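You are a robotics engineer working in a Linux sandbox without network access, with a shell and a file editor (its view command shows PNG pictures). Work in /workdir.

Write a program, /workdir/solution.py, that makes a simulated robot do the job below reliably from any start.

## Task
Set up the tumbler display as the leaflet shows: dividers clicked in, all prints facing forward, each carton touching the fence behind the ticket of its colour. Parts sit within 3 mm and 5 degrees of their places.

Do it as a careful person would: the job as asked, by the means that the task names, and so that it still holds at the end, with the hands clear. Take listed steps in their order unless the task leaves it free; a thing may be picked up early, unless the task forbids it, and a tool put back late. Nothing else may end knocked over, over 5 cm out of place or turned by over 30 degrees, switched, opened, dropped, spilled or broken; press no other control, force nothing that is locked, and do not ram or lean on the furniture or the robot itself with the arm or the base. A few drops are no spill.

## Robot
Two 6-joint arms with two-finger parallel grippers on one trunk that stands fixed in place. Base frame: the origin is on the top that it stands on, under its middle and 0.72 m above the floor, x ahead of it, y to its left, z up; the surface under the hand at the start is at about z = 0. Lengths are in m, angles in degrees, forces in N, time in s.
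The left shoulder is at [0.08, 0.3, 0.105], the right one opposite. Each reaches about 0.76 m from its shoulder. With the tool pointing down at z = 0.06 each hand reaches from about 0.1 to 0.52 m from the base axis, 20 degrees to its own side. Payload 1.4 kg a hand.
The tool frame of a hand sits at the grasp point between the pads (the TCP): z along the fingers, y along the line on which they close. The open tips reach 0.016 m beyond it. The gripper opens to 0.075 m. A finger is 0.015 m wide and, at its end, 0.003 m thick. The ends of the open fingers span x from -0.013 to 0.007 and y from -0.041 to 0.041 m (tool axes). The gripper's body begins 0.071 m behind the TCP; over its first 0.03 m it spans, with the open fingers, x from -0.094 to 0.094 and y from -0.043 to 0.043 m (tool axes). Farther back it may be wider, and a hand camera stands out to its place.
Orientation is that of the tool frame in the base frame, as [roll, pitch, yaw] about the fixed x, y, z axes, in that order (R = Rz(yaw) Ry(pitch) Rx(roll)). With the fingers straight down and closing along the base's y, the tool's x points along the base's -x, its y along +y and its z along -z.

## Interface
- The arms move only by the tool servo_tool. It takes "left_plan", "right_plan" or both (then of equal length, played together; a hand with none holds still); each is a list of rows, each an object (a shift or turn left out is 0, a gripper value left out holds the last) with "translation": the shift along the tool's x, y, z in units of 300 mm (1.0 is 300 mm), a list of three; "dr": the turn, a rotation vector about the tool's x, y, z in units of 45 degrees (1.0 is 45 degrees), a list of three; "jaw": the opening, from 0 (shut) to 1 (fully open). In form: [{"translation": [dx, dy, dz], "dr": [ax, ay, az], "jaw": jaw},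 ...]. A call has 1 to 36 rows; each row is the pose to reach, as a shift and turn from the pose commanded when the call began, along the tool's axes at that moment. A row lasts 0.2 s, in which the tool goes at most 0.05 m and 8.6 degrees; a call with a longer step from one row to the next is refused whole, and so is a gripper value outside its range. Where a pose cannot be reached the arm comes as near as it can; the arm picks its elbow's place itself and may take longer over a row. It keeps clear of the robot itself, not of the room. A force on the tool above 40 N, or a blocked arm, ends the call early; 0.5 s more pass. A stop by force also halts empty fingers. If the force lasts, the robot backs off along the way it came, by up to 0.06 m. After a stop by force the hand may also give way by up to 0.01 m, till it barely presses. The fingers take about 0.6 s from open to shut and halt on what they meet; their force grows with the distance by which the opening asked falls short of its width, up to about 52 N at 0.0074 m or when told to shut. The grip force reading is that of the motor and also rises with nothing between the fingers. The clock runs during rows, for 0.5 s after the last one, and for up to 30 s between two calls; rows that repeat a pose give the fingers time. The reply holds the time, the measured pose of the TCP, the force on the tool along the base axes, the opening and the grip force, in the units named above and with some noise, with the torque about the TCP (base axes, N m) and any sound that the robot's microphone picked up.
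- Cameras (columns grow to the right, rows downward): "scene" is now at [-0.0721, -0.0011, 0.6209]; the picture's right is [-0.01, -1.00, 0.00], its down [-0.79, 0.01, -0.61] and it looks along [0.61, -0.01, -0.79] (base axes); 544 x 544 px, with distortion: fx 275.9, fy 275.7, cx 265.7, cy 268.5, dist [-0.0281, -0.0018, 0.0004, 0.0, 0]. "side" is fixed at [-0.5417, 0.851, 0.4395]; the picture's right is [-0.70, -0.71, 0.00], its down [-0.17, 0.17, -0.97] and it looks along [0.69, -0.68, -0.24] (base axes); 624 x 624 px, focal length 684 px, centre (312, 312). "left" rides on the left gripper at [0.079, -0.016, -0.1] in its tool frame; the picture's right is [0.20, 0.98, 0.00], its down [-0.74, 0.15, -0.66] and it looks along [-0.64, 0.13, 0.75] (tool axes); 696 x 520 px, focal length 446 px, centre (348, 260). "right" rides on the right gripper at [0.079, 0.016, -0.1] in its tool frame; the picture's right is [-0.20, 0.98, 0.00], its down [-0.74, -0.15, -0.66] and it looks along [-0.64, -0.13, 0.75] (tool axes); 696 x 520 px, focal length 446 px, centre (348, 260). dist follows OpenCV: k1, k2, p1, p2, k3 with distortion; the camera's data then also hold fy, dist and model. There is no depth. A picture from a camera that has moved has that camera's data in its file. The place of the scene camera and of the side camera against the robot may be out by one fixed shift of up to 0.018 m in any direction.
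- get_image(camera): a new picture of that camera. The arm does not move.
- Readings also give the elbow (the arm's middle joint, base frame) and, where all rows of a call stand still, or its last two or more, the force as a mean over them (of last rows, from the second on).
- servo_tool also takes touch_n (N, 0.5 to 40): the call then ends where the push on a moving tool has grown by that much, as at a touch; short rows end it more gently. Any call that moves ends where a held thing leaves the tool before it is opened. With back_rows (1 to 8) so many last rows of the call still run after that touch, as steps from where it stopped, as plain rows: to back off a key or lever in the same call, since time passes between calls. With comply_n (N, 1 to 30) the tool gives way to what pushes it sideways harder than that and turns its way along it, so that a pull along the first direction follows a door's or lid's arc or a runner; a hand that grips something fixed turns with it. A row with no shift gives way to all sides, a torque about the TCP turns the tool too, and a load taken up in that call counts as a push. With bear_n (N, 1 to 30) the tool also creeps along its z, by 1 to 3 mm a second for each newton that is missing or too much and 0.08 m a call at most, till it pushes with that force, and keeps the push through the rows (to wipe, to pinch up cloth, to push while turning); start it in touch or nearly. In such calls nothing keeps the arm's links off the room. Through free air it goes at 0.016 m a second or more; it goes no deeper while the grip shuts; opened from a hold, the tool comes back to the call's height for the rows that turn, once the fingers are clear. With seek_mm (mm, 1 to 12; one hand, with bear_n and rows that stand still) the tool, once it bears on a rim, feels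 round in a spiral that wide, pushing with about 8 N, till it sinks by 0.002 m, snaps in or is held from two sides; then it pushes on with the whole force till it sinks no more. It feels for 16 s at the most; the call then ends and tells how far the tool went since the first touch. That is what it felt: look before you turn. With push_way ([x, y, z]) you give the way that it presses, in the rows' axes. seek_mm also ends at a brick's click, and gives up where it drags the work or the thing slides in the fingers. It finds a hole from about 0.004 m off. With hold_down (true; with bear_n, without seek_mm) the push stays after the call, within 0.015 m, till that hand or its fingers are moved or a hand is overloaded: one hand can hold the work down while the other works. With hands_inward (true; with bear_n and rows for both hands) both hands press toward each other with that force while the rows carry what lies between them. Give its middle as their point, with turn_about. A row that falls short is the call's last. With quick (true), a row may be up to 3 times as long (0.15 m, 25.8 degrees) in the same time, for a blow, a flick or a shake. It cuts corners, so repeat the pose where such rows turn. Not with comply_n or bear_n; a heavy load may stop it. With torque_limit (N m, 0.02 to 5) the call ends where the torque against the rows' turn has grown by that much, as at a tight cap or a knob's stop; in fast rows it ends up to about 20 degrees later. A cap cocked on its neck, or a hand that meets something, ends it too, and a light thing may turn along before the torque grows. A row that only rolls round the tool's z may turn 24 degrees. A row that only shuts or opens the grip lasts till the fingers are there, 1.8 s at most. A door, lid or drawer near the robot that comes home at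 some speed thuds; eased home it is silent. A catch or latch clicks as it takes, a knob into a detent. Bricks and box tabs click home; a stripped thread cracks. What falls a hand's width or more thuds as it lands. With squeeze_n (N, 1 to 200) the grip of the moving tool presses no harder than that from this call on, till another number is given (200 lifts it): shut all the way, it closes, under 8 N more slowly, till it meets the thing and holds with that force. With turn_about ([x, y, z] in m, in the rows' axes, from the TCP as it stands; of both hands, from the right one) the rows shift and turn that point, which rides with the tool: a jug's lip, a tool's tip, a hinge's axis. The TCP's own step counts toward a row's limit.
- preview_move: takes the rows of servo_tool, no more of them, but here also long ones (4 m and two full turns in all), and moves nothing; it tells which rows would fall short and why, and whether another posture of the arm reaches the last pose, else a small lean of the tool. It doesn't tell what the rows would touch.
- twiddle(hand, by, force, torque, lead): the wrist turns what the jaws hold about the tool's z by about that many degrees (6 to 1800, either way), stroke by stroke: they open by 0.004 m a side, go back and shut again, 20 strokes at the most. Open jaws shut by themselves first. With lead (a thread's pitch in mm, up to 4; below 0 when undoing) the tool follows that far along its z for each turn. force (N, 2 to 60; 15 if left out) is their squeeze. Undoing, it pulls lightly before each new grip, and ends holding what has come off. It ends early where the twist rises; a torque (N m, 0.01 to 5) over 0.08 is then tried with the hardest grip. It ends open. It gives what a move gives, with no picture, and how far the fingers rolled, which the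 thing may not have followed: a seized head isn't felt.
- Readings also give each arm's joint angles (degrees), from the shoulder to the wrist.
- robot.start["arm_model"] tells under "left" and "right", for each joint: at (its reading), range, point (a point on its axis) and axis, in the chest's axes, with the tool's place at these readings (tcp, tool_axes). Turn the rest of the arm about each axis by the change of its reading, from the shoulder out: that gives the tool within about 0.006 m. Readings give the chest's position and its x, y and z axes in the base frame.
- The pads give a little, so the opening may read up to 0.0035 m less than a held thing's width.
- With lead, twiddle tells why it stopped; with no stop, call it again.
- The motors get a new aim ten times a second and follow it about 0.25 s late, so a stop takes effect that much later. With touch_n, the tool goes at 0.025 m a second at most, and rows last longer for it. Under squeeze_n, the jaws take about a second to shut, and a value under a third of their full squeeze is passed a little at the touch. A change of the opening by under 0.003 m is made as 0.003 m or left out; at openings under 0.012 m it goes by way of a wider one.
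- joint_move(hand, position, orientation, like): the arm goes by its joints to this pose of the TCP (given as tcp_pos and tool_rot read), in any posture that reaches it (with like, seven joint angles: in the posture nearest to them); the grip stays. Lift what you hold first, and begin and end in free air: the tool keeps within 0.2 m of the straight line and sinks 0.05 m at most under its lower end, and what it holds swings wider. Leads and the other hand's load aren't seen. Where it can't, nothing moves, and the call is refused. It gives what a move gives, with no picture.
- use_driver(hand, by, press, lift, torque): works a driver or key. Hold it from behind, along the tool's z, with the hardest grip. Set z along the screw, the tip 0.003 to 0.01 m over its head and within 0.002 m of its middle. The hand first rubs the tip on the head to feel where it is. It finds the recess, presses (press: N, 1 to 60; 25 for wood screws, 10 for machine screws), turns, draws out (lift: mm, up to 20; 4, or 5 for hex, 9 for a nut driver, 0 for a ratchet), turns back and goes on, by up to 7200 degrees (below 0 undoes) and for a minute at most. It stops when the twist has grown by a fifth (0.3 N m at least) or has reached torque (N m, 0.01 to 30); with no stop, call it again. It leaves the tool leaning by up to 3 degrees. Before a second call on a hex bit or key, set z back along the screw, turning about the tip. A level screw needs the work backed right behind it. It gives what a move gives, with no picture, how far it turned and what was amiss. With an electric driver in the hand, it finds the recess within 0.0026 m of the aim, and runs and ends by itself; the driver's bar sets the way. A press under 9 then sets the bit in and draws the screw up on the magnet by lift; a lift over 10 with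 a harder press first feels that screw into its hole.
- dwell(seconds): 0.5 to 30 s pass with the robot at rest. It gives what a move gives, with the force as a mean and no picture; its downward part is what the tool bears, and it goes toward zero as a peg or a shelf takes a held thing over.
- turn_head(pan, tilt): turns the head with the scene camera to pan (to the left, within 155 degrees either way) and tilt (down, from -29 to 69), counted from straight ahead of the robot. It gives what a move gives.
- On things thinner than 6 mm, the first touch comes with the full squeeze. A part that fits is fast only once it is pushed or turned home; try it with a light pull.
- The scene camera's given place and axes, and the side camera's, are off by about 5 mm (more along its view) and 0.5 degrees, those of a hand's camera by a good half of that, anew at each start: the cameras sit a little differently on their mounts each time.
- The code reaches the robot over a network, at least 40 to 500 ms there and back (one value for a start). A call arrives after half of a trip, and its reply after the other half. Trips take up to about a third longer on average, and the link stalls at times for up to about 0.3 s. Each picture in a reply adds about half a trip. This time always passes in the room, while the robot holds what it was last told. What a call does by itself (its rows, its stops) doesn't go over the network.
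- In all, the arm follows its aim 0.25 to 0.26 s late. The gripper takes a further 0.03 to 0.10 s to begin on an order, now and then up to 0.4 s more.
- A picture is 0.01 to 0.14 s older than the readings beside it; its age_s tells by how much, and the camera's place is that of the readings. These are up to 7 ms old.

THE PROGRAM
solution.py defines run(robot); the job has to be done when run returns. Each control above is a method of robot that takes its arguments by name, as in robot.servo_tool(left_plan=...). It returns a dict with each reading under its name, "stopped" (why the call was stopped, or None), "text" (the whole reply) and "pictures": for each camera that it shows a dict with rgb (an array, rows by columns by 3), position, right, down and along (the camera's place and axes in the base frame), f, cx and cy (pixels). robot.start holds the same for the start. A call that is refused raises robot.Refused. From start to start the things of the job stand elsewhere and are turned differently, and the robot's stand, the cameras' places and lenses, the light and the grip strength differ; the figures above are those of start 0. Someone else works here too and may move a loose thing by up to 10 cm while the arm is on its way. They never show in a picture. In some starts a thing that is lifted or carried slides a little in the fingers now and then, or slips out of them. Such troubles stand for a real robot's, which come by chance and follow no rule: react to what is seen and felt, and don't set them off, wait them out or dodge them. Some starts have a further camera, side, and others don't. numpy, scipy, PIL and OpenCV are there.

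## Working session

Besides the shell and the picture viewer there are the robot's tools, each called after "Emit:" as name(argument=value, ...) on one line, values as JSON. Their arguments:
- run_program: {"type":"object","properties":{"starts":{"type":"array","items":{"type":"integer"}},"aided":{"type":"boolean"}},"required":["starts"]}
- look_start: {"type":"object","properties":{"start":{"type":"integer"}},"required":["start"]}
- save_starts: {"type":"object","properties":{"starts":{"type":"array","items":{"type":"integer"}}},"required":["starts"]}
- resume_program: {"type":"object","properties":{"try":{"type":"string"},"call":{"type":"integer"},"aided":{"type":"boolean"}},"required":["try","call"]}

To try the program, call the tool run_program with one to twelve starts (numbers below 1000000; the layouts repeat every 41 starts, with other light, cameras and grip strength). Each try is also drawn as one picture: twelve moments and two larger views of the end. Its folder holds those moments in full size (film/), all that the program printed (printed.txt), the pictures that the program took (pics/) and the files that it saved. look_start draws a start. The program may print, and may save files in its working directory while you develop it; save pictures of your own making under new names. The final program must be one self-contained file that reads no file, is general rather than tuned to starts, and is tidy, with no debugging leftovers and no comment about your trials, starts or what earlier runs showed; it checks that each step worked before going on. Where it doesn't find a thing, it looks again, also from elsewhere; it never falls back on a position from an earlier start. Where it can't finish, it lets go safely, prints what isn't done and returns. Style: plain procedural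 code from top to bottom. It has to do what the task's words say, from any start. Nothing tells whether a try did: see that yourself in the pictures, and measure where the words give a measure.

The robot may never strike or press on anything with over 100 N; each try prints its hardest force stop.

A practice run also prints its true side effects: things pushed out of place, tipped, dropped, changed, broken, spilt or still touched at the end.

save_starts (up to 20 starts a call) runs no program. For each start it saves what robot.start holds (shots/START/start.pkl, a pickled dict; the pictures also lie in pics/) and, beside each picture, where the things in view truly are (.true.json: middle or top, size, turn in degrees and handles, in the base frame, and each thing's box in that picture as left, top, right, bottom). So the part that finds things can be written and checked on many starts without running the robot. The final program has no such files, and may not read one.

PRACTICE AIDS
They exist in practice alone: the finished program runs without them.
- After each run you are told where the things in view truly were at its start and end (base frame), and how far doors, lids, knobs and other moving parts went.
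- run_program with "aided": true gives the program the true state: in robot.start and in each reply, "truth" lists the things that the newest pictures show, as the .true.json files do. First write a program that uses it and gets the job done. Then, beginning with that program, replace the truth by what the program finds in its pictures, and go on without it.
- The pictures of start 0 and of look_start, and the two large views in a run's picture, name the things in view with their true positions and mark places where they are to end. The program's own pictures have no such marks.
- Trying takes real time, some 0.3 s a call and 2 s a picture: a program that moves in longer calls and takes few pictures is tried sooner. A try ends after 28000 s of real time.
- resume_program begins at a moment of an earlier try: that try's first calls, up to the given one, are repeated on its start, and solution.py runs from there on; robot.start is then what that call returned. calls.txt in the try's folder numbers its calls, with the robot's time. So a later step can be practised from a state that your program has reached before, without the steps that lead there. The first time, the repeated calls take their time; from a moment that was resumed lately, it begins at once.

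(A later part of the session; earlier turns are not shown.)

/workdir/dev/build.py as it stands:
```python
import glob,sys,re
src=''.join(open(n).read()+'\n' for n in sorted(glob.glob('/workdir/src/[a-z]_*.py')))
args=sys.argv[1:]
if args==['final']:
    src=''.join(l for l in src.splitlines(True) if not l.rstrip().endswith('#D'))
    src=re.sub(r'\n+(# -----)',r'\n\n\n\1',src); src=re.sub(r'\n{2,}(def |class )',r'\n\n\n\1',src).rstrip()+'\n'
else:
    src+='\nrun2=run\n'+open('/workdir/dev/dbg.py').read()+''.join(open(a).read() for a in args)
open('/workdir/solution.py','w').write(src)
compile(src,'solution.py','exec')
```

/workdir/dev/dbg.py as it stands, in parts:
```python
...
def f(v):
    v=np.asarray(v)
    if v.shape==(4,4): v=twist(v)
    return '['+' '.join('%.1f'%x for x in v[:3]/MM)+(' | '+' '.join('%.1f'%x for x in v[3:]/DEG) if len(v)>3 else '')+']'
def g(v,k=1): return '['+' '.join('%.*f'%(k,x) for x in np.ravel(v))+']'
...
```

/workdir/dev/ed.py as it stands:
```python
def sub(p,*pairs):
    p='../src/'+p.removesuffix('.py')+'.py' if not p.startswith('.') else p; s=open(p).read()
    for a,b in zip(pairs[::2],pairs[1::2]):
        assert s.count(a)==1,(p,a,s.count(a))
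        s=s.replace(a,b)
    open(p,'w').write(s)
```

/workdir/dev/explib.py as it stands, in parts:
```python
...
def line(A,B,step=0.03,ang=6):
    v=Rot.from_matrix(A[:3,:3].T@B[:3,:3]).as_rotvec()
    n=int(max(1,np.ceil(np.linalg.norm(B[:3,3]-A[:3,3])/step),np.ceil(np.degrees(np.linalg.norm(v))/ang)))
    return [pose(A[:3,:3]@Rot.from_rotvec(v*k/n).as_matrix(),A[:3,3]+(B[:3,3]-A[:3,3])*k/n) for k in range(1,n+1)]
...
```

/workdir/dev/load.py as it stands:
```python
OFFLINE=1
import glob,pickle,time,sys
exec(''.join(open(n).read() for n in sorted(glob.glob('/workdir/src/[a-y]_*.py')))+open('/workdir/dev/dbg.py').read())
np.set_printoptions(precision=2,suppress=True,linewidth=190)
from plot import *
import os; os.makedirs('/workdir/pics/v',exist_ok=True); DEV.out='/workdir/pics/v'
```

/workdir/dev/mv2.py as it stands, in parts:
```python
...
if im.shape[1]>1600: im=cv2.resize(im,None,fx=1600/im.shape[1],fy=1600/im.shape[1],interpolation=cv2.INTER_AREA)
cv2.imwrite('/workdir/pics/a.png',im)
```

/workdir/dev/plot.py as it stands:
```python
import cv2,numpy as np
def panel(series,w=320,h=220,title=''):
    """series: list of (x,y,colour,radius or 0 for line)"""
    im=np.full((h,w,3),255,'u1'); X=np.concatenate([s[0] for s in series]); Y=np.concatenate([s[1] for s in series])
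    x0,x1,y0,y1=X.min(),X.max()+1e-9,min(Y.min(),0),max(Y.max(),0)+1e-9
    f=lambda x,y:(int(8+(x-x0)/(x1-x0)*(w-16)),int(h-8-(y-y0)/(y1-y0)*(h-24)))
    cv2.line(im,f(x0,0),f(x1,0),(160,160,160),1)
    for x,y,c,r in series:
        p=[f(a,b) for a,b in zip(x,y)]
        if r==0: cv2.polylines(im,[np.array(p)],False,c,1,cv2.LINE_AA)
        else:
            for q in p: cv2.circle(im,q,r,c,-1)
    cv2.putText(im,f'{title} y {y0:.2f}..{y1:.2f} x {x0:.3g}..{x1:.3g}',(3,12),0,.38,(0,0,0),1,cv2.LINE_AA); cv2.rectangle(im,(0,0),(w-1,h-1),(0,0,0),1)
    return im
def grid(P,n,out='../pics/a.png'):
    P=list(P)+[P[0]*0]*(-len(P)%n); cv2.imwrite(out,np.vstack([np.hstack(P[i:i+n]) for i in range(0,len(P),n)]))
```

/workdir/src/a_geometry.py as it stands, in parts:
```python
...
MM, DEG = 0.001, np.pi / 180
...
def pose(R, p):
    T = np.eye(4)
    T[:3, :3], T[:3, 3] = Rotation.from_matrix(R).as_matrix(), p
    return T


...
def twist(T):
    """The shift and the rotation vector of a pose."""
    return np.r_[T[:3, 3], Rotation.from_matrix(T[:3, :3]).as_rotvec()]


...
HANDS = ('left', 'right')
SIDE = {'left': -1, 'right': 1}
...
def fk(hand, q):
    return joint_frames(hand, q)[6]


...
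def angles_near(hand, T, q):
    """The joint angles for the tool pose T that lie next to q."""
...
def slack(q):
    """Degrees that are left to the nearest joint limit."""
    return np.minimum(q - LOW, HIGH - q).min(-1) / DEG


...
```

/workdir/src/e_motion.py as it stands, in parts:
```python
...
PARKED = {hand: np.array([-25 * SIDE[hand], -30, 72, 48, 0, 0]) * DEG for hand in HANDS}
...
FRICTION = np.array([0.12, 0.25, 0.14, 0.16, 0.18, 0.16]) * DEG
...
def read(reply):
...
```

```bash
cd /workdir/dev; cat > an55.py <<'E'
exec(open('load.py').read())
def q_of(r,h):
    q=(np.array(r[h+'_joint angles'])[[0,1,3,4,5,6]]-(0,0,0,0,90,0)); q[[0,4,5]]*=SIDE[h]; return q*DEG
log=pickle.load(open(f'../runs/{sys.argv[1]}/log.pkl','rb')); h=sys.argv[2]
for i,m in enumerate(log):
    if m[1]==h and np.abs(m[2][-1]-m[2][0]).max()>35*DEG:
        q=q_of(m[-1],h); A=m[2]; lead=np.clip((A[-1]-A[-2])/(.06*DEG),-1,1)
        E=fk(h,q+FRICTION*lead)@inv(fk(h,A[-1]))
        print(i,len(A),'P' if np.abs(q-PARKED[h]).max()<10*DEG else ' ','lag',g((A[-1]-q-FRICTION*lead)/DEG),'rot',g(twist(E)[3:]/DEG),'d',f(fk(h,q+FRICTION*lead)[:3,3]-fk(h,A[-1])[:3,3]),'slack',g(slack(A).min()))
E
python3 an55.py 039_start279 right | awk 'NR%2==0' | head -40
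```

```text
4 17   lag [0.2 0.1 0.2 -0.3 -0.1 0.4] rot [-0.1 -0.2 0.1] d [0.7 -1.7 1.2] slack [16.1]
9 16   lag [0.8 -0.3 -0.3 0.3 -0.1 0.6] rot [-0.0 -0.0 -0.3] d [-0.6 -2.6 -2.2] slack [6.7]
38 22   lag [-0.2 -0.0 0.1 0.5 -0.3 -0.3] rot [0.2 -0.3 -0.2] d [-0.0 2.2 1.6] slack [28.8]
91 21   lag [-0.1 0.2 -0.7 0.4 -0.3 0.1] rot [-0.3 -0.2 0.0] d [-0.6 -0.6 -3.1] slack [15.6]
103 17   lag [-0.3 -0.6 0.9 -0.4 -0.3 -0.1] rot [-0.3 0.0 0.2] d [1.3 1.3 0.8] slack [7.8]
153 19   lag [1.1 -1.4 0.3 -1.0 0.3 2.3] rot [-0.0 0.1 -0.0] d [1.2 -3.4 -2.7] slack [18.4]
192 21   lag [-0.0 0.2 0.2 -0.1 0.0 -0.1] rot [0.2 -0.1 -0.1] d [-0.5 -0.2 1.1] slack [21.6]
220 17 P lag [-1.2 0.5 -0.5 -0.2 -1.3 0.1] rot [-0.0 0.2 -0.1] d [-1.4 2.2 -1.7] slack [27.8]
263 7   lag [0.7 0.1 -0.6 0.4 0.3 0.7] rot [0.0 0.1 0.1] d [1.5 -1.9 -2.3] slack [7.4]
273 16   lag [1.8 1.0 -0.7 0.8 0.9 1.7] rot [0.5 0.0 0.1] d [3.3 -2.2 -0.2] slack [25.6]
314 11   lag [-0.1 0.4 -0.6 0.2 -0.1 0.0] rot [-0.1 0.0 0.1] d [-1.7 0.1 -0.4] slack [22.5]
324 21 P lag [-2.2 -0.1 0.5 -0.2 -2.6 -0.1] rot [-0.0 -0.2 -0.4] d [0.2 2.2 1.8] slack [23.9]
359 15 P lag [2.3 -0.5 -0.6 0.5 2.2 0.1] rot [0.2 0.5 -0.1] d [3.0 -6.2 -3.6] slack [33.4]
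364 29   lag [0.2 0.9 -2.0 0.6 0.0 0.1] rot [0.2 0.3 -0.1] d [-5.1 1.1 -3.7] slack [0.9]
374 14   lag [-0.2 0.3 -0.8 0.3 -0.1 -0.4] rot [-0.2 0.2 -0.2] d [-2.0 -1.2 -2.1] slack [5.5]
415 20 P lag [-2.3 0.2 -0.2 0.1 -2.5 0.1] rot [-0.2 -0.0 -0.2] d [0.5 2.8 0.0] slack [28.6]
425 9   lag [0.0 -0.2 0.2 -0.9 -0.6 -0.2] rot [-0.4 1.0 -0.3] d [-2.8 -1.6 -1.3] slack [22.6]
437 18   lag [-0.3 -0.3 0.0 -0.9 -0.4 -0.3] rot [-0.9 0.9 -0.2] d [-2.7 -1.4 -3.3] slack [6.4]
494 8   lag [0.1 1.9 -3.9 1.7 0.2 0.1] rot [-0.1 0.3 0.1] d [-2.7 -3.2 -4.3] slack [7.6]
498 12   lag [0.3 -1.0 2.1 -0.6 -0.2 0.4] rot [0.2 -0.4 0.0] d [4.2 2.9 3.2] slack [7.8]
519 14   lag [-0.2 -1.3 2.3 -1.1 -0.4 -0.2] rot [-0.3 -0.3 -0.1] d [2.2 3.6 1.8] slack [5.5]
530 27   lag [-0.0 -1.3 3.0 -1.3 -0.4 0.2] rot [0.1 -0.6 0.0] d [4.1 5.5 4.8] slack [21.9]
609 30   lag [0.1 -0.5 1.1 -0.2 -0.3 0.1] rot [0.2 -0.4 -0.2] d [3.0 2.2 2.2] slack [27.6]
675 27   lag [-0.0 -0.0 0.6 0.1 -0.3 0.0] rot [0.4 -0.5 -0.1] d [1.7 2.3 3.1] slack [31.3]
740 18   lag [-0.2 -0.7 0.4 0.5 0.2 -0.3] rot [0.4 -0.2 0.0] d [3.4 2.2 0.6] slack [33.2]
860 31   lag [-0.8 -0.4 0.6 0.3 0.3 -0.9] rot [0.2 -0.1 -0.0] d [3.2 3.7 1.2] slack [9.3]
929 34 P lag [-4.0 -0.2 0.8 -0.1 -4.0 -0.4] rot [0.1 -0.6 -0.0] d [1.7 6.3 3.9] slack [6.8]
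999 32 P lag [3.7 -0.0 -0.5 0.6 3.0 0.1] rot [0.0 -0.1 -0.7] d [-1.8 -8.1 -0.9] slack [33.9]
1007 21   lag [0.1 1.0 -1.6 0.7 0.2 0.4] rot [0.1 0.1 0.3] d [-1.4 -4.0 -0.7] slack [18.8]
1067 23   lag [0.6 0.6 -1.0 0.3 0.1 0.7] rot [0.1 -0.0 0.0] d [-2.0 -3.0 -2.3] slack [5.2]
1137 21   lag [0.1 1.1 -2.0 0.8 0.2 -0.0] rot [0.0 0.3 -0.1] d [-1.9 -3.9 -2.2] slack [4.4]
```

```bash
cd /workdir/dev; cat > an56.py <<'E'
exec(open('load.py').read())
def q_of(r,h):
    R = Rotation.from_euler('xyz', r[h + '_tool_rot'], degrees=True).as_matrix()
    q=(np.array(r[h+'_joint angles'])[[0,1,3,4,5,6]]-(0,0,0,0,90,0)); q[[0,4,5]]*=SIDE[h]
    return angles_near(h,pose(R,r[h+'_tcp_pos']),q*DEG)
X=[]
for d in sorted(sum([glob.glob(f'../runs/{a}_*') for a in sys.argv[1:]],[])):
    log=pickle.load(open(d+'/log.pkl','rb'))
    for h in HANDS:
        L=[m for m in log if m[1]==h]; lead=np.zeros(6); D=[]
        for m in L:
            A=m[2]
            for a,b in zip(A,A[1:]): lead=np.clip(lead+(b-a)/(.2*DEG),-1,1)
            q=q_of(m[-1],h); T=fk(h,q+FRICTION*lead); U=fk(h,A[-1])
            D.append(np.r_[(T[:3,3]-U[:3,3])/MM,twist(T@inv(U))[3:]/DEG])
        for i,m in enumerate(L[:-3]):
            if np.abs(m[2][-1]-m[2][0]).max()>10*DEG and len(m[2])>5 and not m[-1]['stopped'] and 0.015<m[-1][h+'_gripper_width'] and not .05<m[-1][h+'_gripper_width']<.06:
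                nx=[j for j in range(i+1,i+4) if L[j][4] is None]
                if len(nx)>1 and all(0.3*DEG<np.abs(L[j][2][-1]-L[j][2][0]).max()<10*DEG and m[-1][h+'_gripper_width']-.003<L[j][-1][h+'_gripper_width'] for j in nx[:2]):
                    X.append([D[i],D[nx[0]],D[nx[1]]])
X=np.array(X); print(X.shape); print('mean',X.mean(0)); print('sd',X.std(0))
for k in (1,2):
    print('slope',g([np.polyfit(X[:,0,c],X[:,k,c],1)[0] for c in range(6)],2),'resid',g([(X[:,k,c]-np.polyval(np.polyfit(X[:,0,c],X[:,k,c],1),X[:,0,c])).std() for c in range(6)],2))
print('slope12',g([np.polyfit(X[:,1,c],X[:,2,c],1)[0] for c in range(6)],2), (X[:,2]-X[:,1]).std(0))
E
python3 an56.py 039 036 035
```

```text
(310, 3, 6)
mean [[ 0.23  0.03  0.24 -0.01 -0.1  -0.09]
 [ 0.24 -0.06  0.21  0.   -0.09 -0.08]
 [ 0.06 -0.11  0.4  -0.01 -0.04 -0.08]]
sd [[6.56 4.28 1.63 0.88 1.47 2.94]
 [6.77 4.55 1.57 1.09 1.53 3.07]
 [7.49 6.52 1.61 1.55 1.71 2.99]]
slope [0.94 0.80 0.53 1.04 0.96 1.04] resid [2.80 2.98 1.31 0.59 0.60 0.33]
slope [0.84 0.71 0.55 1.17 0.87 1.00] resid [5.07 5.76 1.34 1.16 1.14 0.46]
slope12 [1.03 1.29 0.68 1.33 1.04 0.97] [2.7  3.12 1.31 0.65 0.63 0.33]
```

```bash
cd /workdir/dev; sed -i 's/^X=np.array(X); print/X=np.array(X); X=X[(np.abs(X)<np.repeat([12,2],3)).all((1,2))]; print/' an56.py; python3 an56.py 039 036 035
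```

```text
(290, 3, 6)
mean [[-0.25  0.09  0.11  0.01 -0.01 -0.02]
 [-0.17 -0.01  0.03  0.01 -0.01  0.01]
 [-0.25 -0.01  0.17 -0.    0.02  0.01]]
sd [[1.54 1.26 1.46 0.17 0.21 0.24]
 [1.27 1.08 1.26 0.16 0.2  0.21]
 [1.1  1.01 1.15 0.15 0.19 0.21]]
slope [0.45 0.41 0.34 0.21 0.28 0.51] resid [1.07 0.95 1.16 0.16 0.20 0.17]
slope [0.37 0.29 0.33 0.09 0.25 0.49] resid [0.95 0.95 1.05 0.15 0.18 0.18]
slope12 [0.62 0.58 0.39 0.30 0.39 0.68] [0.9  0.91 1.3  0.19 0.21 0.17]
```

```bash
cd /workdir/dev; cat > an57.py <<'E'
exec(open('load.py').read())
def q_of(r,h):
    R = Rotation.from_euler('xyz', r[h + '_tool_rot'], degrees=True).as_matrix()
    q=(np.array(r[h+'_joint angles'])[[0,1,3,4,5,6]]-(0,0,0,0,90,0)); q[[0,4,5]]*=SIDE[h]
    return angles_near(h,pose(R,r[h+'_tcp_pos']),q*DEG)
log=pickle.load(open(f'../runs/{sys.argv[1]}/log.pkl','rb')); h=sys.argv[2]; lead=np.zeros(6); prev=None; out=[]
for i,m in enumerate(log):
    if m[1]!=h: continue
    A=m[2]
    for a,b in zip(A,A[1:]): lead=np.clip(lead+(b-a)/(.2*DEG),-1,1)
    q=q_of(m[-1],h); T=fk(h,q+FRICTION*lead); U=fk(h,A[-1])
    out.append(np.r_[i,(T[:3,3]-U[:3,3])/MM,len(A),prev is not None and np.abs(prev-A[0]).max()>1e-6,m[-1][h+'_gripper_width']]); prev=A[-1]
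o=np.array(out); print('resyncs',o[o[:,5]>0,0])
W,H=1500,600; im=np.full((H,W,3),255,'u1'); sx=W/len(log)
for v in range(-10,11,5): cv2.line(im,(0,int(H/2-v*25)),(W,int(H/2-v*25)),(200,200,200)); cv2.putText(im,str(v),(0,int(H/2-v*25)),0,.5,(0,0,0))
for k in range(0,len(log),100): cv2.putText(im,str(k),(int(k*sx),H-5),0,.5,(0,0,0))
for r in o:
    if r[4]>12: cv2.line(im,(int(r[0]*sx),0),(int(r[0]*sx),30),(0,0,0))
    if r[5]: cv2.line(im,(int(r[0]*sx),0),(int(r[0]*sx),H),(200,0,200))
    for c,col in zip((1,2,3),((0,0,255),(0,160,0),(255,0,0))): cv2.circle(im,(int(r[0]*sx),int(H/2-r[c]*25)),2,col,-1)
cv2.imwrite('/workdir/pics/a.png',im)
E
python3 an57.py 039_start279 right
```

```text
resyncs [495. 930.]
```

View /workdir/pics/a.png

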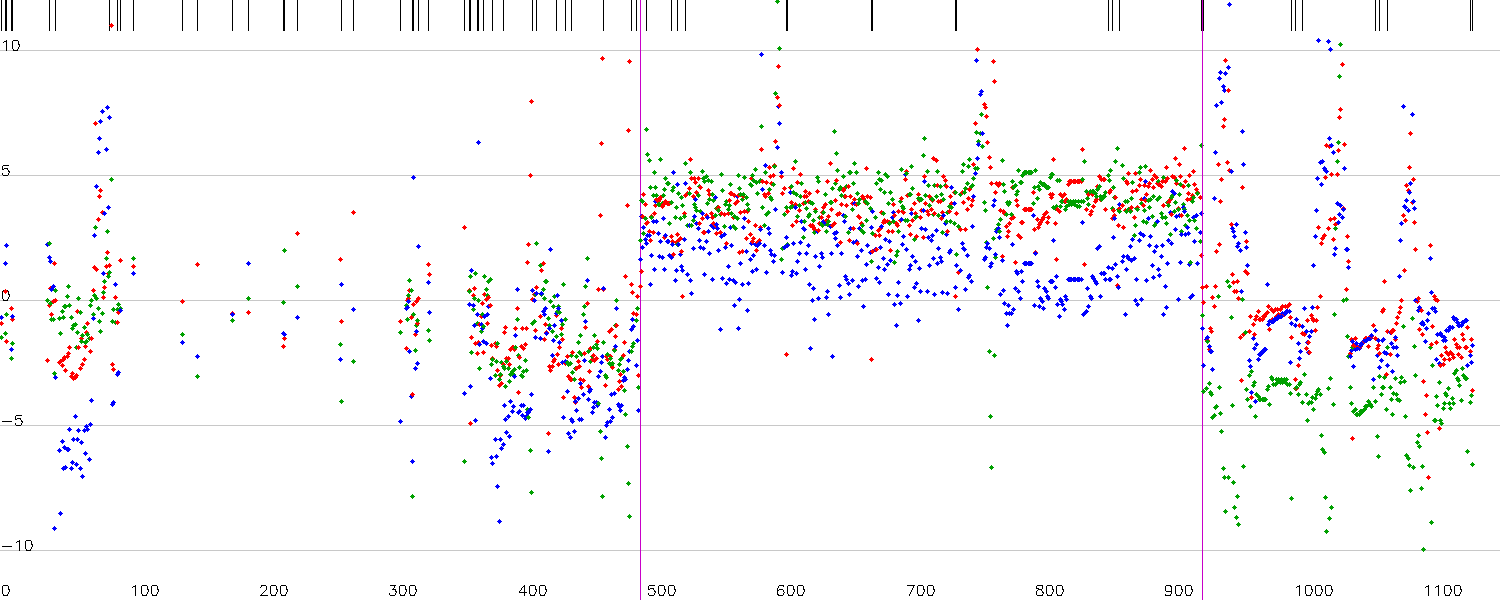

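```bash
cd /workdir/dev; cat > an58.py <<'E'
exec(open('load.py').read())
def q_of(r,h):
    R = Rotation.from_euler('xyz', r[h + '_tool_rot'], degrees=True).as_matrix()
    q=(np.array(r[h+'_joint angles'])[[0,1,3,4,5,6]]-(0,0,0,0,90,0)); q[[0,4,5]]*=SIDE[h]
    return angles_near(h,pose(R,r[h+'_tcp_pos']),q*DEG)
for d in sorted(sum([glob.glob(f'../runs/{a}_*') for a in sys.argv[1:]],[])):
  try: log=pickle.load(open(d+'/log.pkl','rb'))
  except OSError: continue
  for h in HANDS:
    L=[(i,m) for i,m in enumerate(log) if m[1]==h]
    for (i,a),(j,b) in zip(L,L[1:]):
        if np.abs(a[2][-1]-b[2][0]).max()>1e-6 and not a[-1]['stopped']:
            q=q_of(a[-1],h); print(d[8:],h,i,'aim',g(a[2][-1]/DEG,0),'lag',g((a[2][-1]-q)/DEG),f(inv(fk(h,a[2][-1]))@fk(h,q)),'short' in a[-1]['text'])
E
python3 an58.py 039 036 035 031 030
```

```text
030_start254 left 126 aim [-67 -18 131 44 -3 77] lag [0.0 -0.1 -0.4 0.3 0.1 -0.0] [0.5 -1.5 1.8 | 0.2 0.2 0.1] False
030_start254 right 118 aim [34 4 74 75 -41 72] lag [0.3 0.2 -0.3 0.9 -0.3 0.3] [-2.8 1.1 -0.4 | -0.6 -0.6 -0.6] False
030_start256 left 61 aim [-17 16 61 79 36 -95] lag [-0.3 0.5 -0.6 0.3 0.2 -0.3] [-1.8 0.5 -1.8 | 0.4 -0.3 0.2] False
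030_start256 right 69 aim [34 -2 124 17 -4 30] lag [0.1 -0.4 -0.3 0.1 0.2 0.1] [2.8 -2.0 2.1 | 0.1 0.5 -0.0] False
031_start258 left 68 aim [-46 41 60 82 4 -36] lag [-1.4 1.6 -2.6 1.6 -3.7 4.6] [2.1 -3.5 -2.3 | 3.4 1.8 -5.9] False
031_start258 left 104 aim [-64 7 107 64 6 90] lag [-0.3 0.0 0.2 -0.4 -0.3 -0.1] [0.7 -0.6 -1.2 | 0.1 -0.3 -0.2] False
031_start258 left 146 aim [-61 -38 121 76 -31 37] lag [-0.1 0.0 0.0 0.5 -0.4 0.0] [-2.1 0.2 0.4 | 0.0 -0.5 -0.4] False
031_start258 left 259 aim [12 -62 151 36 60 -81] lag [-0.0 -0.1 0.2 -0.4 0.5 -0.9] [-1.1 0.6 0.1 | -0.2 -0.5 0.6] False
031_start258 left 1128 aim [6 -27 125 67 58 -58] lag [0.7 -0.7 0.1 -0.1 0.0 -0.5] [0.5 1.0 2.3 | -0.7 0.7 0.2] False
031_start258 right 16 aim [-27 -30 73 48 -0 0] lag [-1.7 -0.0 -0.0 -0.3 -1.7 0.3] [1.2 2.3 -0.2 | -0.0 0.3 -0.4] False
031_start258 right 182 aim [35 41 51 61 -67 -63] lag [-0.1 -0.0 0.5 -0.1 1.4 0.4] [-6.3 1.2 0.7 | -0.6 -1.3 -0.7] False
031_start258 right 185 aim [-27 -30 74 46 -1 0] lag [-4.4 -0.1 1.7 -2.4 -5.2 1.4] [-0.7 2.7 -6.8 | 0.8 0.7 -1.4] False
031_start258 right 307 aim [31 16 82 41 -64 -51] lag [0.2 -1.1 2.5 -3.1 -1.3 1.9] [0.9 -4.6 -3.0 | 0.4 1.5 -0.5] False
031_start259 left 231 aim [-15 22 94 60 -2 74] lag [-0.4 -0.2 0.3 -0.0 -0.4 -0.2] [1.2 1.5 0.3 | 0.0 -0.3 -0.2] False
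031_start259 left 753 aim [-54 -0 82 76 -4 -40] lag [0.1 -1.0 0.6 -0.3 0.1 0.4] [-0.5 -1.2 3.5 | -0.6 0.6 -0.2] False
031_start259 right 228 aim [-28 -29 72 51 -1 2] lag [-1.1 -0.5 0.4 -0.4 -1.7 0.2] [0.8 -0.2 1.8 | 0.6 0.4 -0.3] False
031_start260 left 470 aim [-64 -10 131 19 12 -6] lag [-0.5 -0.1 0.2 0.0 0.0 -0.1] [-2.3 3.0 -0.4 | -0.4 -0.3 -0.3] False
031_start260 right 469 aim [-25 -29 73 48 2 -1] lag [-0.1 -0.3 0.5 -0.5 -0.2 -0.2] [0.0 0.2 -0.1 | 0.0 0.3 0.1] False
031_start260 right 781 aim [-15 -6 108 80 -53 47] lag [0.5 0.0 -0.3 -0.1 -0.5 0.4] [-2.6 -2.5 -0.6 | 0.2 -0.4 0.3] False
031_start263 right 91 aim [18 14 101 66 -2 -73] lag [0.8 -0.9 1.2 -0.8 0.0 -7.6] [2.8 2.8 -0.9 | -0.4 0.1 8.4] False
031_start263 right 103 aim [31 32 45 73 -40 -49] lag [1.9 -5.1 8.6 -0.8 -2.5 -4.2] [3.9 -30.9 -5.6 | 4.7 0.4 3.9] False
031_start263 right 1045 aim [-38 -18 114 80 -48 99] lag [-0.1 -0.1 0.4 -0.5 0.1 0.0] [1.4 -0.8 -0.9 | 0.2 0.1 0.1] False
031_start264 right 838 aim [85 -46 124 76 46 -101] lag [-1.0 -0.8 0.2 -1.8 -0.7 -3.3] [-1.9 3.2 -0.3 | -1.0 0.1 0.9] False
031_start265 left 12 aim [26 -31 72 46 4 1] lag [-1.2 -0.5 0.9 -0.8 -1.2 0.2] [-0.1 1.7 0.0 | -0.0 0.4 -0.2] False
031_start265 left 229 aim [-85 8 89 28 -15 -13] lag [-0.1 0.0 0.1 -0.6 0.2 0.2] [1.0 1.7 -0.6 | -0.4 0.3 -0.1] False
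031_start265 left 242 aim [25 -31 73 45 3 0] lag [0.6 0.3 -1.5 0.9 -0.1 0.1] [4.4 -2.8 3.2 | 0.7 0.3 -0.2] False
031_start265 left 257 aim [25 -31 74 44 3 1] lag [0.5 -0.1 0.6 -0.5 0.3 -0.1] [-1.2 -1.3 -1.3 | 0.2 0.0 0.1] False
031_start265 left 296 aim [-34 -13 137 -1 67 -53] lag [-0.2 -0.4 0.4 1.1 0.2 0.5] [-4.7 -1.4 0.1 | 0.2 -0.6 0.5] False
031_start265 left 403 aim [-70 -17 114 35 -11 3] lag [-0.1 0.3 -0.2 -0.3 -0.4 0.3] [1.3 -0.8 -1.2 | 0.3 0.1 -0.4] False
031_start265 left 493 aim [-49 -12 121 33 52 34] lag [-0.1 -0.0 0.9 -0.4 0.6 0.3] [-4.1 2.3 -2.1 | -0.7 0.0 0.1] False
031_start265 left 525 aim [-49 -12 105 54 37 -43] lag [-0.3 0.1 0.2 -0.1 -0.2 -1.0] [-1.2 -0.1 -1.8 | 0.2 -0.3 0.9] False
031_start265 left 537 aim [-56 52 40 67 44 56] lag [-0.0 2.1 -4.2 2.2 -0.1 0.3] [2.1 -4.0 -0.1 | 0.0 -0.1 -0.3] False
031_start265 left 544 aim [-57 35 39 74 48 -84] lag [-0.3 -3.2 5.7 -2.8 -0.2 -0.8] [-3.9 -4.8 -0.4 | 0.1 0.0 0.5] False
031_start265 left 567 aim [-43 -20 125 10 65 -46] lag [0.4 1.0 -0.3 -0.2 1.0 0.6] [2.0 -2.4 0.1 | -0.4 -0.5 -0.0] False
031_start265 left 605 aim [-50 58 35 75 70 -106] lag [0.4 0.6 -1.2 1.5 0.3 0.3] [0.7 0.9 3.6 | -0.0 -0.2 0.6] False
031_start265 right 28 aim [-4 -9 134 56 2 -6] lag [1.8 5.0 -2.0 2.5 0.1 -25.1] [-9.0 12.9 -4.6 | -0.7 -5.5 27.1] True
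031_start265 right 32 aim [-10 -14 129 67 2 49] lag [-1.7 -1.8 -0.2 -2.7 -2.1 13.4] [6.8 -21.5 3.7 | 4.8 2.0 -15.3] False
031_start265 right 73 aim [8 -16 140 59 2 -27] lag [0.0 -1.9 3.7 15.6 -1.9 -9.6] [-72.8 -35.7 -9.0 | 8.3 -15.4 10.4] True
031_start265 right 74 aim [1 5 121 56 1 9] lag [-6.8 19.6 -14.9 12.7 -2.6 25.8] [6.7 -2.5 -8.7 | 3.1 -17.6 -31.6] True
031_start265 right 76 aim [9 -19 130 60 2 -21] lag [0.2 -3.9 -6.9 10.5 -0.1 0.0] [0.3 0.3 41.4 | 0.1 0.3 0.1] True
031_start265 right 222 aim [5 -23 114 89 22 85] lag [1.2 -0.3 2.4 4.7 -7.6 11.4] [-32.4 14.9 -3.2 | -4.0 -8.6 -7.3] True
031_start265 right 225 aim [-1 -31 107 88 15 68] lag [2.8 -5.1 -9.6 2.5 7.1 -4.8] [32.5 -7.2 44.8 | 9.5 10.4 5.1] True
031_start265 right 226 aim [-25 -30 72 48 2 2] lag [-1.2 -2.2 2.4 -2.6 -1.7 0.2] [4.9 0.1 6.1 | 0.6 2.4 -0.3] False
031_start265 right 245 aim [1 -29 103 88 23 63] lag [0.0 0.1 -0.2 0.9 -0.4 0.1] [-2.1 2.0 0.8 | -0.5 -0.7 0.2] False
031_start265 right 260 aim [2 -29 103 88 23 65] lag [0.1 0.2 -0.2 0.3 0.2 0.5] [0.2 -0.1 0.2 | -0.2 0.0 -0.3] False
031_start265 right 371 aim [31 24 100 87 7 7] lag [-0.1 -0.8 -0.0 0.1 0.5 -0.2] [-1.0 2.3 2.5 | -0.4 0.8 0.0] False
031_start265 right 467 aim [31 24 99 83 6 7] lag [-0.4 2.8 -1.1 0.8 -0.1 -0.8] [3.7 0.6 -5.0 | -0.0 -2.5 0.8] False
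031_start265 right 492 aim [30 21 97 87 7 6] lag [0.1 -0.2 0.4 0.1 -0.3 0.4] [-2.3 -1.5 -0.4 | 0.3 -0.3 -0.3] False
031_start265 right 524 aim [30 22 96 88 7 6] lag [-0.1 -0.1 -0.1 0.1 0.0 -0.3] [-0.5 0.9 0.5 | 0.0 -0.0 0.3] False
031_start265 right 598 aim [52 56 45 71 -23 99] lag [25.1 25.0 -49.4 -18.2 -25.2 98.9] [-216.1 -298.2 -127.8 | 41.2 11.2 -62.7] True
031_start265 right 602 aim [-26 -30 73 47 2 1] lag [3.1 1.2 -5.4 2.0 2.6 -1.8] [21.6 -5.1 9.5 | 0.5 2.2 1.8] False
031_start265 right 607 aim [59 63 16 75 -27 120] lag [7.5 20.6 -1.4 1.0 -3.8 2.0] [33.0 35.8 -202.2 | -22.3 2.8 -4.9] True
031_start265 right 608 aim [62 72 16 76 -28 120] lag [10.0 26.8 1.4 1.2 -4.2 1.9] [47.6 25.4 -283.7 | -31.0 6.4 -6.7] True
031_start265 right 609 aim [62 72 16 76 -28 120] lag [10.1 26.6 1.7 1.1 -4.0 1.9] [47.4 25.6 -283.5 | -30.9 6.5 -6.7] True
031_start265 right 610 aim [36 1 30 50 -22 73] lag [-15.8 -45.0 15.6 -25.5 1.9 -44.3] [176.8 -295.2 188.0 | 56.0 12.9 57.3] True
031_start265 right 612 aim [-26 -30 73 48 2 1] lag [-0.5 -38.3 72.0 -41.2 0.1 -0.7] [-33.0 4.5 18.6 | -0.5 7.5 0.4] False
031_start265 right 614 aim [-26 -30 73 47 2 1] lag [0.5 -35.9 72.1 -41.7 -0.1 0.7] [-41.1 -1.7 -0.0 | 0.6 5.5 -0.8] False
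031_start265 right 617 aim [-26 -30 73 47 2 1] lag [-0.5 -36.3 70.9 -41.3 -0.5 -0.3] [-37.1 1.7 6.9 | 0.2 6.6 0.1] False
031_start265 right 619 aim [-26 -30 73 47 2 1] lag [-0.3 -37.0 71.7 -41.4 -0.9 0.2] [-36.1 0.2 9.8 | 0.7 6.8 -0.5] False
031_start265 right 621 aim [-26 -30 73 47 2 1] lag [-0.1 -36.4 71.4 -41.3 -0.2 -0.2] [-38.4 0.7 6.2 | 0.3 6.2 -0.1] False
031_start265 right 623 aim [-26 -30 73 47 2 2] lag [-0.0 -36.1 71.5 -41.4 -0.4 0.2] [-39.6 -0.2 3.2 | 0.6 5.9 -0.4] False
031_start265 right 625 aim [-26 -30 73 47 2 1] lag [0.5 -37.1 72.3 -41.6 0.7 -0.0] [-37.2 0.9 8.3 | -0.1 6.4 -0.1] False
031_start265 right 627 aim [-26 -30 73 47 2 1] lag [-0.2 -36.2 72.0 -41.7 -0.5 -0.1] [-39.3 0.7 2.5 | 0.3 5.9 -0.2] False
031_start265 right 629 aim [-26 -30 73 47 2 2] lag [-0.3 -37.6 70.5 -41.2 -0.7 0.4] [-30.3 0.3 18.3 | 0.6 8.3 -0.7] True
031_start265 right 630 aim [-26 -30 73 47 2 2] lag [0.5 -36.4 71.2 -41.3 -0.0 0.2] [-37.4 -1.2 6.9 | 0.7 6.5 -0.3] False
031_start265 right 632 aim [-26 -30 73 47 2 1] lag [-0.1 -36.0 71.3 -41.3 -0.3 -0.2] [-39.3 0.7 3.5 | 0.3 6.0 -0.1] False
031_start265 right 634 aim [-26 -30 73 47 2 2] lag [0.0 -36.6 71.7 -41.5 0.0 0.4] [-37.7 0.8 6.2 | 0.1 6.4 -0.7] False
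031_start265 right 636 aim [-26 -30 73 47 2 1] lag [-2.0 -36.8 72.1 -41.7 -2.2 -0.3] [-37.2 3.9 6.6 | 0.4 6.4 -0.1] False
031_start265 right 638 aim [-26 -30 73 47 2 2] lag [1.2 -36.6 72.2 -41.8 1.2 0.4] [-38.5 -1.1 4.5 | 0.1 6.1 -0.5] False
035_start269 right 276 aim [-25 -30 73 49 1 -1] lag [-4.5 -1.2 1.4 -1.4 -5.2 0.4] [1.4 4.3 2.3 | 0.7 1.2 -0.7] False
039_start279 right 494 aim [46 29 42 80 -8 106] lag [0.2 2.1 -4.1 1.8 0.5 0.3] [-2.3 -5.3 -0.0 | 0.3 0.3 -0.0] False
039_start279 right 929 aim [-26 -29 72 49 1 -0] lag [-4.1 -0.5 1.0 -0.0 -4.1 -0.6] [-4.0 6.5 0.0 | 0.1 -0.5 0.5] False
039_start280 right 173 aim [-24 -30 72 44 -2 2] lag [-10.8 -2.5 5.9 -5.4 -14.6 1.8] [-4.1 3.1 -5.4 | 3.8 1.9 -1.3] False
```

```bash
cd /workdir/dev; python3 - <<'E'
from ed import sub
sub('e_motion', """        arrived = not stop and np.abs(arm['aim'] - arm['q']).max() < 4 * DEG
""", """        lag = twist(inv(fk(hand, arm['aim'])) @ fk(hand, arm['q']))
        arrived = not stop and norm(lag[:3]) < 0.014 and norm(lag[3:]) < 5 * DEG
""")
E
python3 build.py
```

```text
(no output)
```

Emit:
run_program(starts=[252,262,281,282,283,284], aided=true)

```text
start 252: the program ran to its end; ended at 951 s after 529 calls; force stops 0; side effects: none; picture: runs/043_start252/film.png
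truly, at the start (base frame, m): display deck middle [0.28, -0.102, 0.019], turned -59.0 degrees; front fence middle [0.288, 0.2, 0.023], turned -90.0 degrees; header board middle [0.334, 0.2, 0.1], turned -90.0 degrees; little tumbler carton middle [0.219, -0.387, 0.063], turned 109.0 degrees; yellow price ticket middle [0.12, -0.38, 0.024], turned -90.0 degrees; little tumbler carton middle [0.31, -0.411, 0.063], turned -177.0 degrees; pink price ticket middle [0.12, -0.442, 0.024], turned -90.0 degrees; little tumbler carton middle [0.178, -0.304, 0.063], turned 94.0 degrees; blue price ticket middle [0.12, -0.318, 0.024], turned -90.0 degrees; lane divider middle [0.16, 0.23, 0.034], turned -90.0 degrees; lane divider middle [0.16, 0.19, 0.034], turned -90.0 degrees; lane divider middle [0.16, 0.15, 0.034], turned -90.0 degrees; lane divider middle [0.16, 0.11, 0.034], turned -90.0 degrees; tumbler shipping case middle [0.55, 0.41, 0.068], turned -87.0 degrees
truly, at the end (base frame, m): display deck middle [0.282, -0.199, 0.019], turned 135.0 degrees; front fence middle [0.302, 0.203, 0.023], turned -90.0 degrees; header board middle [0.232, -0.25, 0.102], turned 135.0 degrees; little tumbler carton middle [0.431, -0.585, 0.063], turned 96.0 degrees; yellow price ticket middle [0.12, -0.38, 0.024], turned -90.0 degrees; little tumbler carton middle [0.19, -0.581, 0.063], turned 100.0 degrees; pink price ticket middle [0.12, -0.442, 0.024], turned -90.0 degrees; little tumbler carton middle [0.303, -0.57, 0.063], turned -150.0 degrees; blue price ticket middle [0.12, -0.318, 0.024], turned -90.0 degrees; lane divider middle [0.205, -0.135, 0.036], turned -44.0 degrees; lane divider middle [0.252, -0.182, 0.036], turned 135.0 degrees; lane divider middle [0.346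, -0.274, 0.036], turned 135.0 degrees; lane divider middle [0.299, -0.228, 0.036], turned 135.0 degrees

start 262: the program ran to its end; ended at 2792 s after 2009 calls; force stops 1, the hardest at 42 N; side effects: none; picture: runs/043_start262/film.png
truly, at the start (base frame, m): display deck middle [0.244, -0.114, 0.019], turned -22.0 degrees; front fence middle [0.288, 0.2, 0.023], turned -90.0 degrees; header board middle [0.334, 0.2, 0.1], turned -90.0 degrees; little tumbler carton middle [0.357, -0.396, 0.063], turned 70.0 degrees; yellow price ticket middle [0.12, -0.38, 0.024], turned -90.0 degrees; little tumbler carton middle [0.215, -0.503, 0.063], turned -14.0 degrees; pink price ticket middle [0.12, -0.442, 0.024], turned -90.0 degrees; little tumbler carton middle [0.248, -0.336, 0.063], turned 69.0 degrees; blue price ticket middle [0.12, -0.318, 0.024], turned -90.0 degrees; lane divider middle [0.16, 0.23, 0.034], turned -90.0 degrees; lane divider middle [0.16, 0.19, 0.034], turned -90.0 degrees; lane divider middle [0.16, 0.15, 0.034], turned -90.0 degrees; lane divider middle [0.16, 0.11, 0.034], turned -90.0 degrees; tumbler shipping case middle [0.55, 0.41, 0.068], turned -87.0 degrees; leaflet middle [0.538, -0.091, 0.133], turned -97.0 degrees
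truly, at the end (base frame, m): display deck middle [0.243, -0.13, 0.019], turned -41.0 degrees; front fence middle [0.209, -0.17, 0.025], turned 139.0 degrees; header board middle [0.288, -0.077, 0.102], turned -41.0 degrees; little tumbler carton middle [0.179, -0.104, 0.081], turned -39.0 degrees; yellow price ticket middle [0.144, -0.144, 0.026], turned -41.0 degrees; little tumbler carton middle [0.231, -0.148, 0.081], turned -40.0 degrees; pink price ticket middle [0.194, -0.187, 0.026], turned -41.0 degrees; little tumbler carton middle [0.278, -0.189, 0.081], turned -41.0 degrees; blue price ticket middle [0.243, -0.229, 0.026], turned -41.0 degrees; lane divider middle [0.323, -0.188, 0.036], turned 140.0 degrees; lane divider middle [0.273, -0.145, 0.036], turned -41.0 degrees; lane divider middle [0.223, -0.102, 0.036], turned -41.0 degrees; lane divider middle [0.173, -0.059, 0.036], turned -41.0 degrees

start 281: the program ran to its end; ended at 1657 s after 1171 calls; force stops 0; side effects: none; picture: runs/043_start281/film.png
truly, at the start (base frame, m): display deck middle [0.274, 0.004, 0.019], turned -47.0 degrees; front fence middle [0.438, 0.3, 0.023], turned -90.0 degrees; header board middle [0.484, 0.3, 0.1], turned -90.0 degrees; little tumbler carton middle [0.488, -0.163, 0.063], turned -74.0 degrees; yellow price ticket middle [0.27, -0.28, 0.024], turned -90.0 degrees; little tumbler carton middle [0.368, -0.403, 0.063], turned 111.0 degrees; pink price ticket middle [0.27, -0.342, 0.024], turned -90.0 degrees; little tumbler carton middle [0.408, -0.246, 0.063], turned 91.0 degrees; blue price ticket middle [0.27, -0.218, 0.024], turned -90.0 degrees; lane divider middle [0.31, 0.33, 0.034], turned -90.0 degrees;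 lane divider middle [0.31, 0.29, 0.034], turned -90.0 degrees; lane divider middle [0.31, 0.25, 0.034], turned -90.0 degrees; lane divider middle [0.31, 0.21, 0.034], turned -90.0 degrees; leaflet middle [0.693, -0.087, 0.133], turned -87.0 degrees
truly, at the end (base frame, m): display deck middle [0.371, -0.01, 0.019], turned -117.0 degrees; front fence middle [0.325, 0.013, 0.025], turned -117.0 degrees; header board middle [0.434, -0.042, 0.102], turned -117.0 degrees; little tumbler carton middle [0.381, 0.058, 0.081], turned -117.0 degrees; yellow price ticket middle [0.334, 0.082, 0.026], turned -117.0 degrees; little tumbler carton middle [0.351, -0.001, 0.081], turned -117.0 degrees; pink price ticket middle [0.304, 0.023, 0.026], turned -117.0 degrees; little tumbler carton middle [0.321, -0.06, 0.081], turned -117.0 degrees; blue price ticket middle [0.274, -0.035, 0.026], turned -117.0 degrees; lane divider middle [0.333, -0.102, 0.036], turned -117.0 degrees; lane divider middle [0.363, -0.044, 0.036], turned -117.0 degrees; lane divider middle [0.423, 0.074, 0.036], turned -117.0 degrees; lane divider middle [0.393, 0.015, 0.036], turned -117.0 degrees

start 282: the program ran to its end; ended at 970 s after 652 calls; force stops 1, the hardest at 40 N; side effects: none; picture: runs/043_start282/film.png
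truly, at the start (base frame, m): display deck middle [0.307, 0.02, 0.019], turned -29.0 degrees; front fence middle [0.438, 0.3, 0.023], turned -90.0 degrees; header board middle [0.484, 0.3, 0.1], turned -90.0 degrees; little tumbler carton middle [0.379, -0.29, 0.063], turned 89.0 degrees; yellow price ticket middle [0.27, -0.28, 0.024], turned -90.0 degrees; little tumbler carton middle [0.456, -0.308, 0.063], turned -7.0 degrees; pink price ticket middle [0.27, -0.342, 0.024], turned -90.0 degrees; little tumbler carton middle [0.44, -0.174, 0.063], turned 72.0 degrees; blue price ticket middle [0.27, -0.218, 0.024], turned -90.0 degrees; lane divider middle [0.31, 0.33, 0.034], turned -90.0 degrees; lane divider middle [0.31, 0.29, 0.034], turned -90.0 degrees; lane divider middle [0.31, 0.25, 0.034], turned -90.0 degrees; lane divider middle [0.31, 0.21, 0.034], turned -90.0 degrees; leaflet middle [0.649, -0.041, 0.133], turned -102.0 degrees
truly, at the end (base frame, m): display deck middle [0.249, 0.004, 0.019], turned 64.0 degrees; front fence middle [0.387, 0.243, 0.002], turned -101.0 degrees; header board middle [0.185, 0.036, 0.102], turned 64.0 degrees; little tumbler carton middle [0.379, -0.29, 0.063], turned 89.0 degrees; yellow price ticket middle [0.27, -0.28, 0.024], turned -90.0 degrees; little tumbler carton middle [0.456, -0.308, 0.063], turned -7.0 degrees; pink price ticket middle [0.27, -0.342, 0.024], turned -90.0 degrees; little tumbler carton middle [0.257, -0.517, 0.063], turned 68.0 degrees; blue price ticket middle [0.27, -0.218, 0.024], turned -90.0 degrees; lane divider middle [0.286, 0.096, 0.036], turned 63.0 degrees; lane divider middle [0.257, 0.037, 0.036], turned 64.0 degrees; lane divider middle [0.228, -0.022, 0.036], turned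 64.0 degrees; lane divider middle [0.198, -0.082, 0.036], turned 64.0 degrees

start 283: the program ran to its end; ended at 2021 s after 1189 calls; force stops 0; side effects: none; picture: runs/043_start283/film.png
truly, at the start (base frame, m): display deck middle [0.323, -0.242, 0.019], turned -25.0 degrees; front fence middle [0.338, 0.05, 0.023], turned -90.0 degrees; header board middle [0.384, 0.05, 0.1], turned -90.0 degrees; little tumbler carton middle [0.391, -0.479, 0.063], turned 114.0 degrees; yellow price ticket middle [0.17, -0.53, 0.024], turned -90.0 degrees; little tumbler carton middle [0.317, -0.59, 0.063], turned 107.0 degrees; pink price ticket middle [0.17, -0.592, 0.024], turned -90.0 degrees; little tumbler carton middle [0.269, -0.428, 0.063], turned 116.0 degrees; blue price ticket middle [0.17, -0.468, 0.024], turned -90.0 degrees; lane divider middle [0.21, 0.08, 0.034], turned -90.0 degrees; lane divider middle [0.21, 0.04, 0.034], turned -90.0 degrees; lane divider middle [0.21, 0.0, 0.034], turned -90.0 degrees; lane divider middle [0.21, -0.04, 0.034], turned -90.0 degrees; leaflet middle [0.602, -0.349, 0.133], turned -94.0 degrees; tumbler shipping case middle [0.6, 0.26, 0.068], turned -87.0 degrees
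truly, at the end (base frame, m): display deck middle [0.345, -0.199, 0.019], turned -9.0 degrees; front fence middle [0.336, -0.251, 0.025], turned 171.0 degrees; header board middle [0.356, -0.13, 0.102], turned -9.0 degrees; little tumbler carton middle [0.273, -0.211, 0.081], turned -9.0 degrees; yellow price ticket middle [0.268, -0.263, 0.026], turned -9.0 degrees; little tumbler carton middle [0.341, -0.221, 0.081], turned -10.0 degrees; pink price ticket middle [0.333, -0.274, 0.026], turned -9.0 degrees; little tumbler carton middle [0.404, -0.232, 0.081], turned -9.0 degrees; blue price ticket middle [0.398, -0.284, 0.026], turned -9.0 degrees; lane divider middle [0.248, -0.176, 0.036], turned -9.0 degrees; lane divider middle [0.314, -0.186, 0.036], turned -9.0 degrees; lane divider middle [0.444, -0.207, 0.036], turned -9.0 degrees; lane divider middle [0.379, -0.196, 0.036], turned -9.0 degrees

start 284: the program ran to its end; ended at 1689 s after 1160 calls; force stops 0; side effects: none; picture: runs/043_start284/film.png
truly, at the start (base frame, m): display deck middle [0.317, 0.002, 0.019], turned 20.0 degrees; front fence middle [0.438, 0.3, 0.023], turned -90.0 degrees; header board middle [0.484, 0.3, 0.1], turned -90.0 degrees; little tumbler carton middle [0.524, -0.292, 0.063], turned 88.0 degrees; yellow price ticket middle [0.27, -0.28, 0.024], turned -90.0 degrees; little tumbler carton middle [0.382, -0.323, 0.063], turned 50.0 degrees; pink price ticket middle [0.27, -0.342, 0.024], turned -90.0 degrees; little tumbler carton middle [0.474, -0.187, 0.063], turned -6.0 degrees; blue price ticket middle [0.27, -0.218, 0.024], turned -90.0 degrees; lane divider middle [0.31, 0.33, 0.034], turned -90.0 degrees; lane divider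 middle [0.31, 0.29, 0.034], turned -90.0 degrees; lane divider middle [0.31, 0.25, 0.034], turned -90.0 degrees; lane divider middle [0.31, 0.21, 0.034], turned -90.0 degrees; leaflet middle [0.668, -0.007, 0.133], turned -78.0 degrees
truly, at the end (base frame, m): display deck middle [0.354, -0.018, 0.019], turned -108.0 degrees; front fence middle [0.304, -0.002, 0.025], turned -108.0 degrees; header board middle [0.424, -0.039, 0.102], turned -108.0 degrees; little tumbler carton middle [0.352, 0.053, 0.081], turned -108.0 degrees; yellow price ticket middle [0.302, 0.068, 0.026], turned -108.0 degrees; little tumbler carton middle [0.332, -0.011, 0.081], turned -108.0 degrees; pink price ticket middle [0.282, 0.004, 0.026], turned -108.0 degrees; little tumbler carton middle [0.312, -0.075, 0.081], turned -108.0 degrees; blue price ticket middle [0.262, -0.057, 0.026], turned -108.0 degrees; lane divider middle [0.332, -0.115, 0.036], turned -107.0 degrees; lane divider middle [0.352, -0.052, 0.036], turned -108.0 degrees; lane divider middle [0.371, 0.011, 0.036], turned -107.0 degrees; lane divider middle [0.391, 0.074, 0.036], turned -108.0 degrees
```

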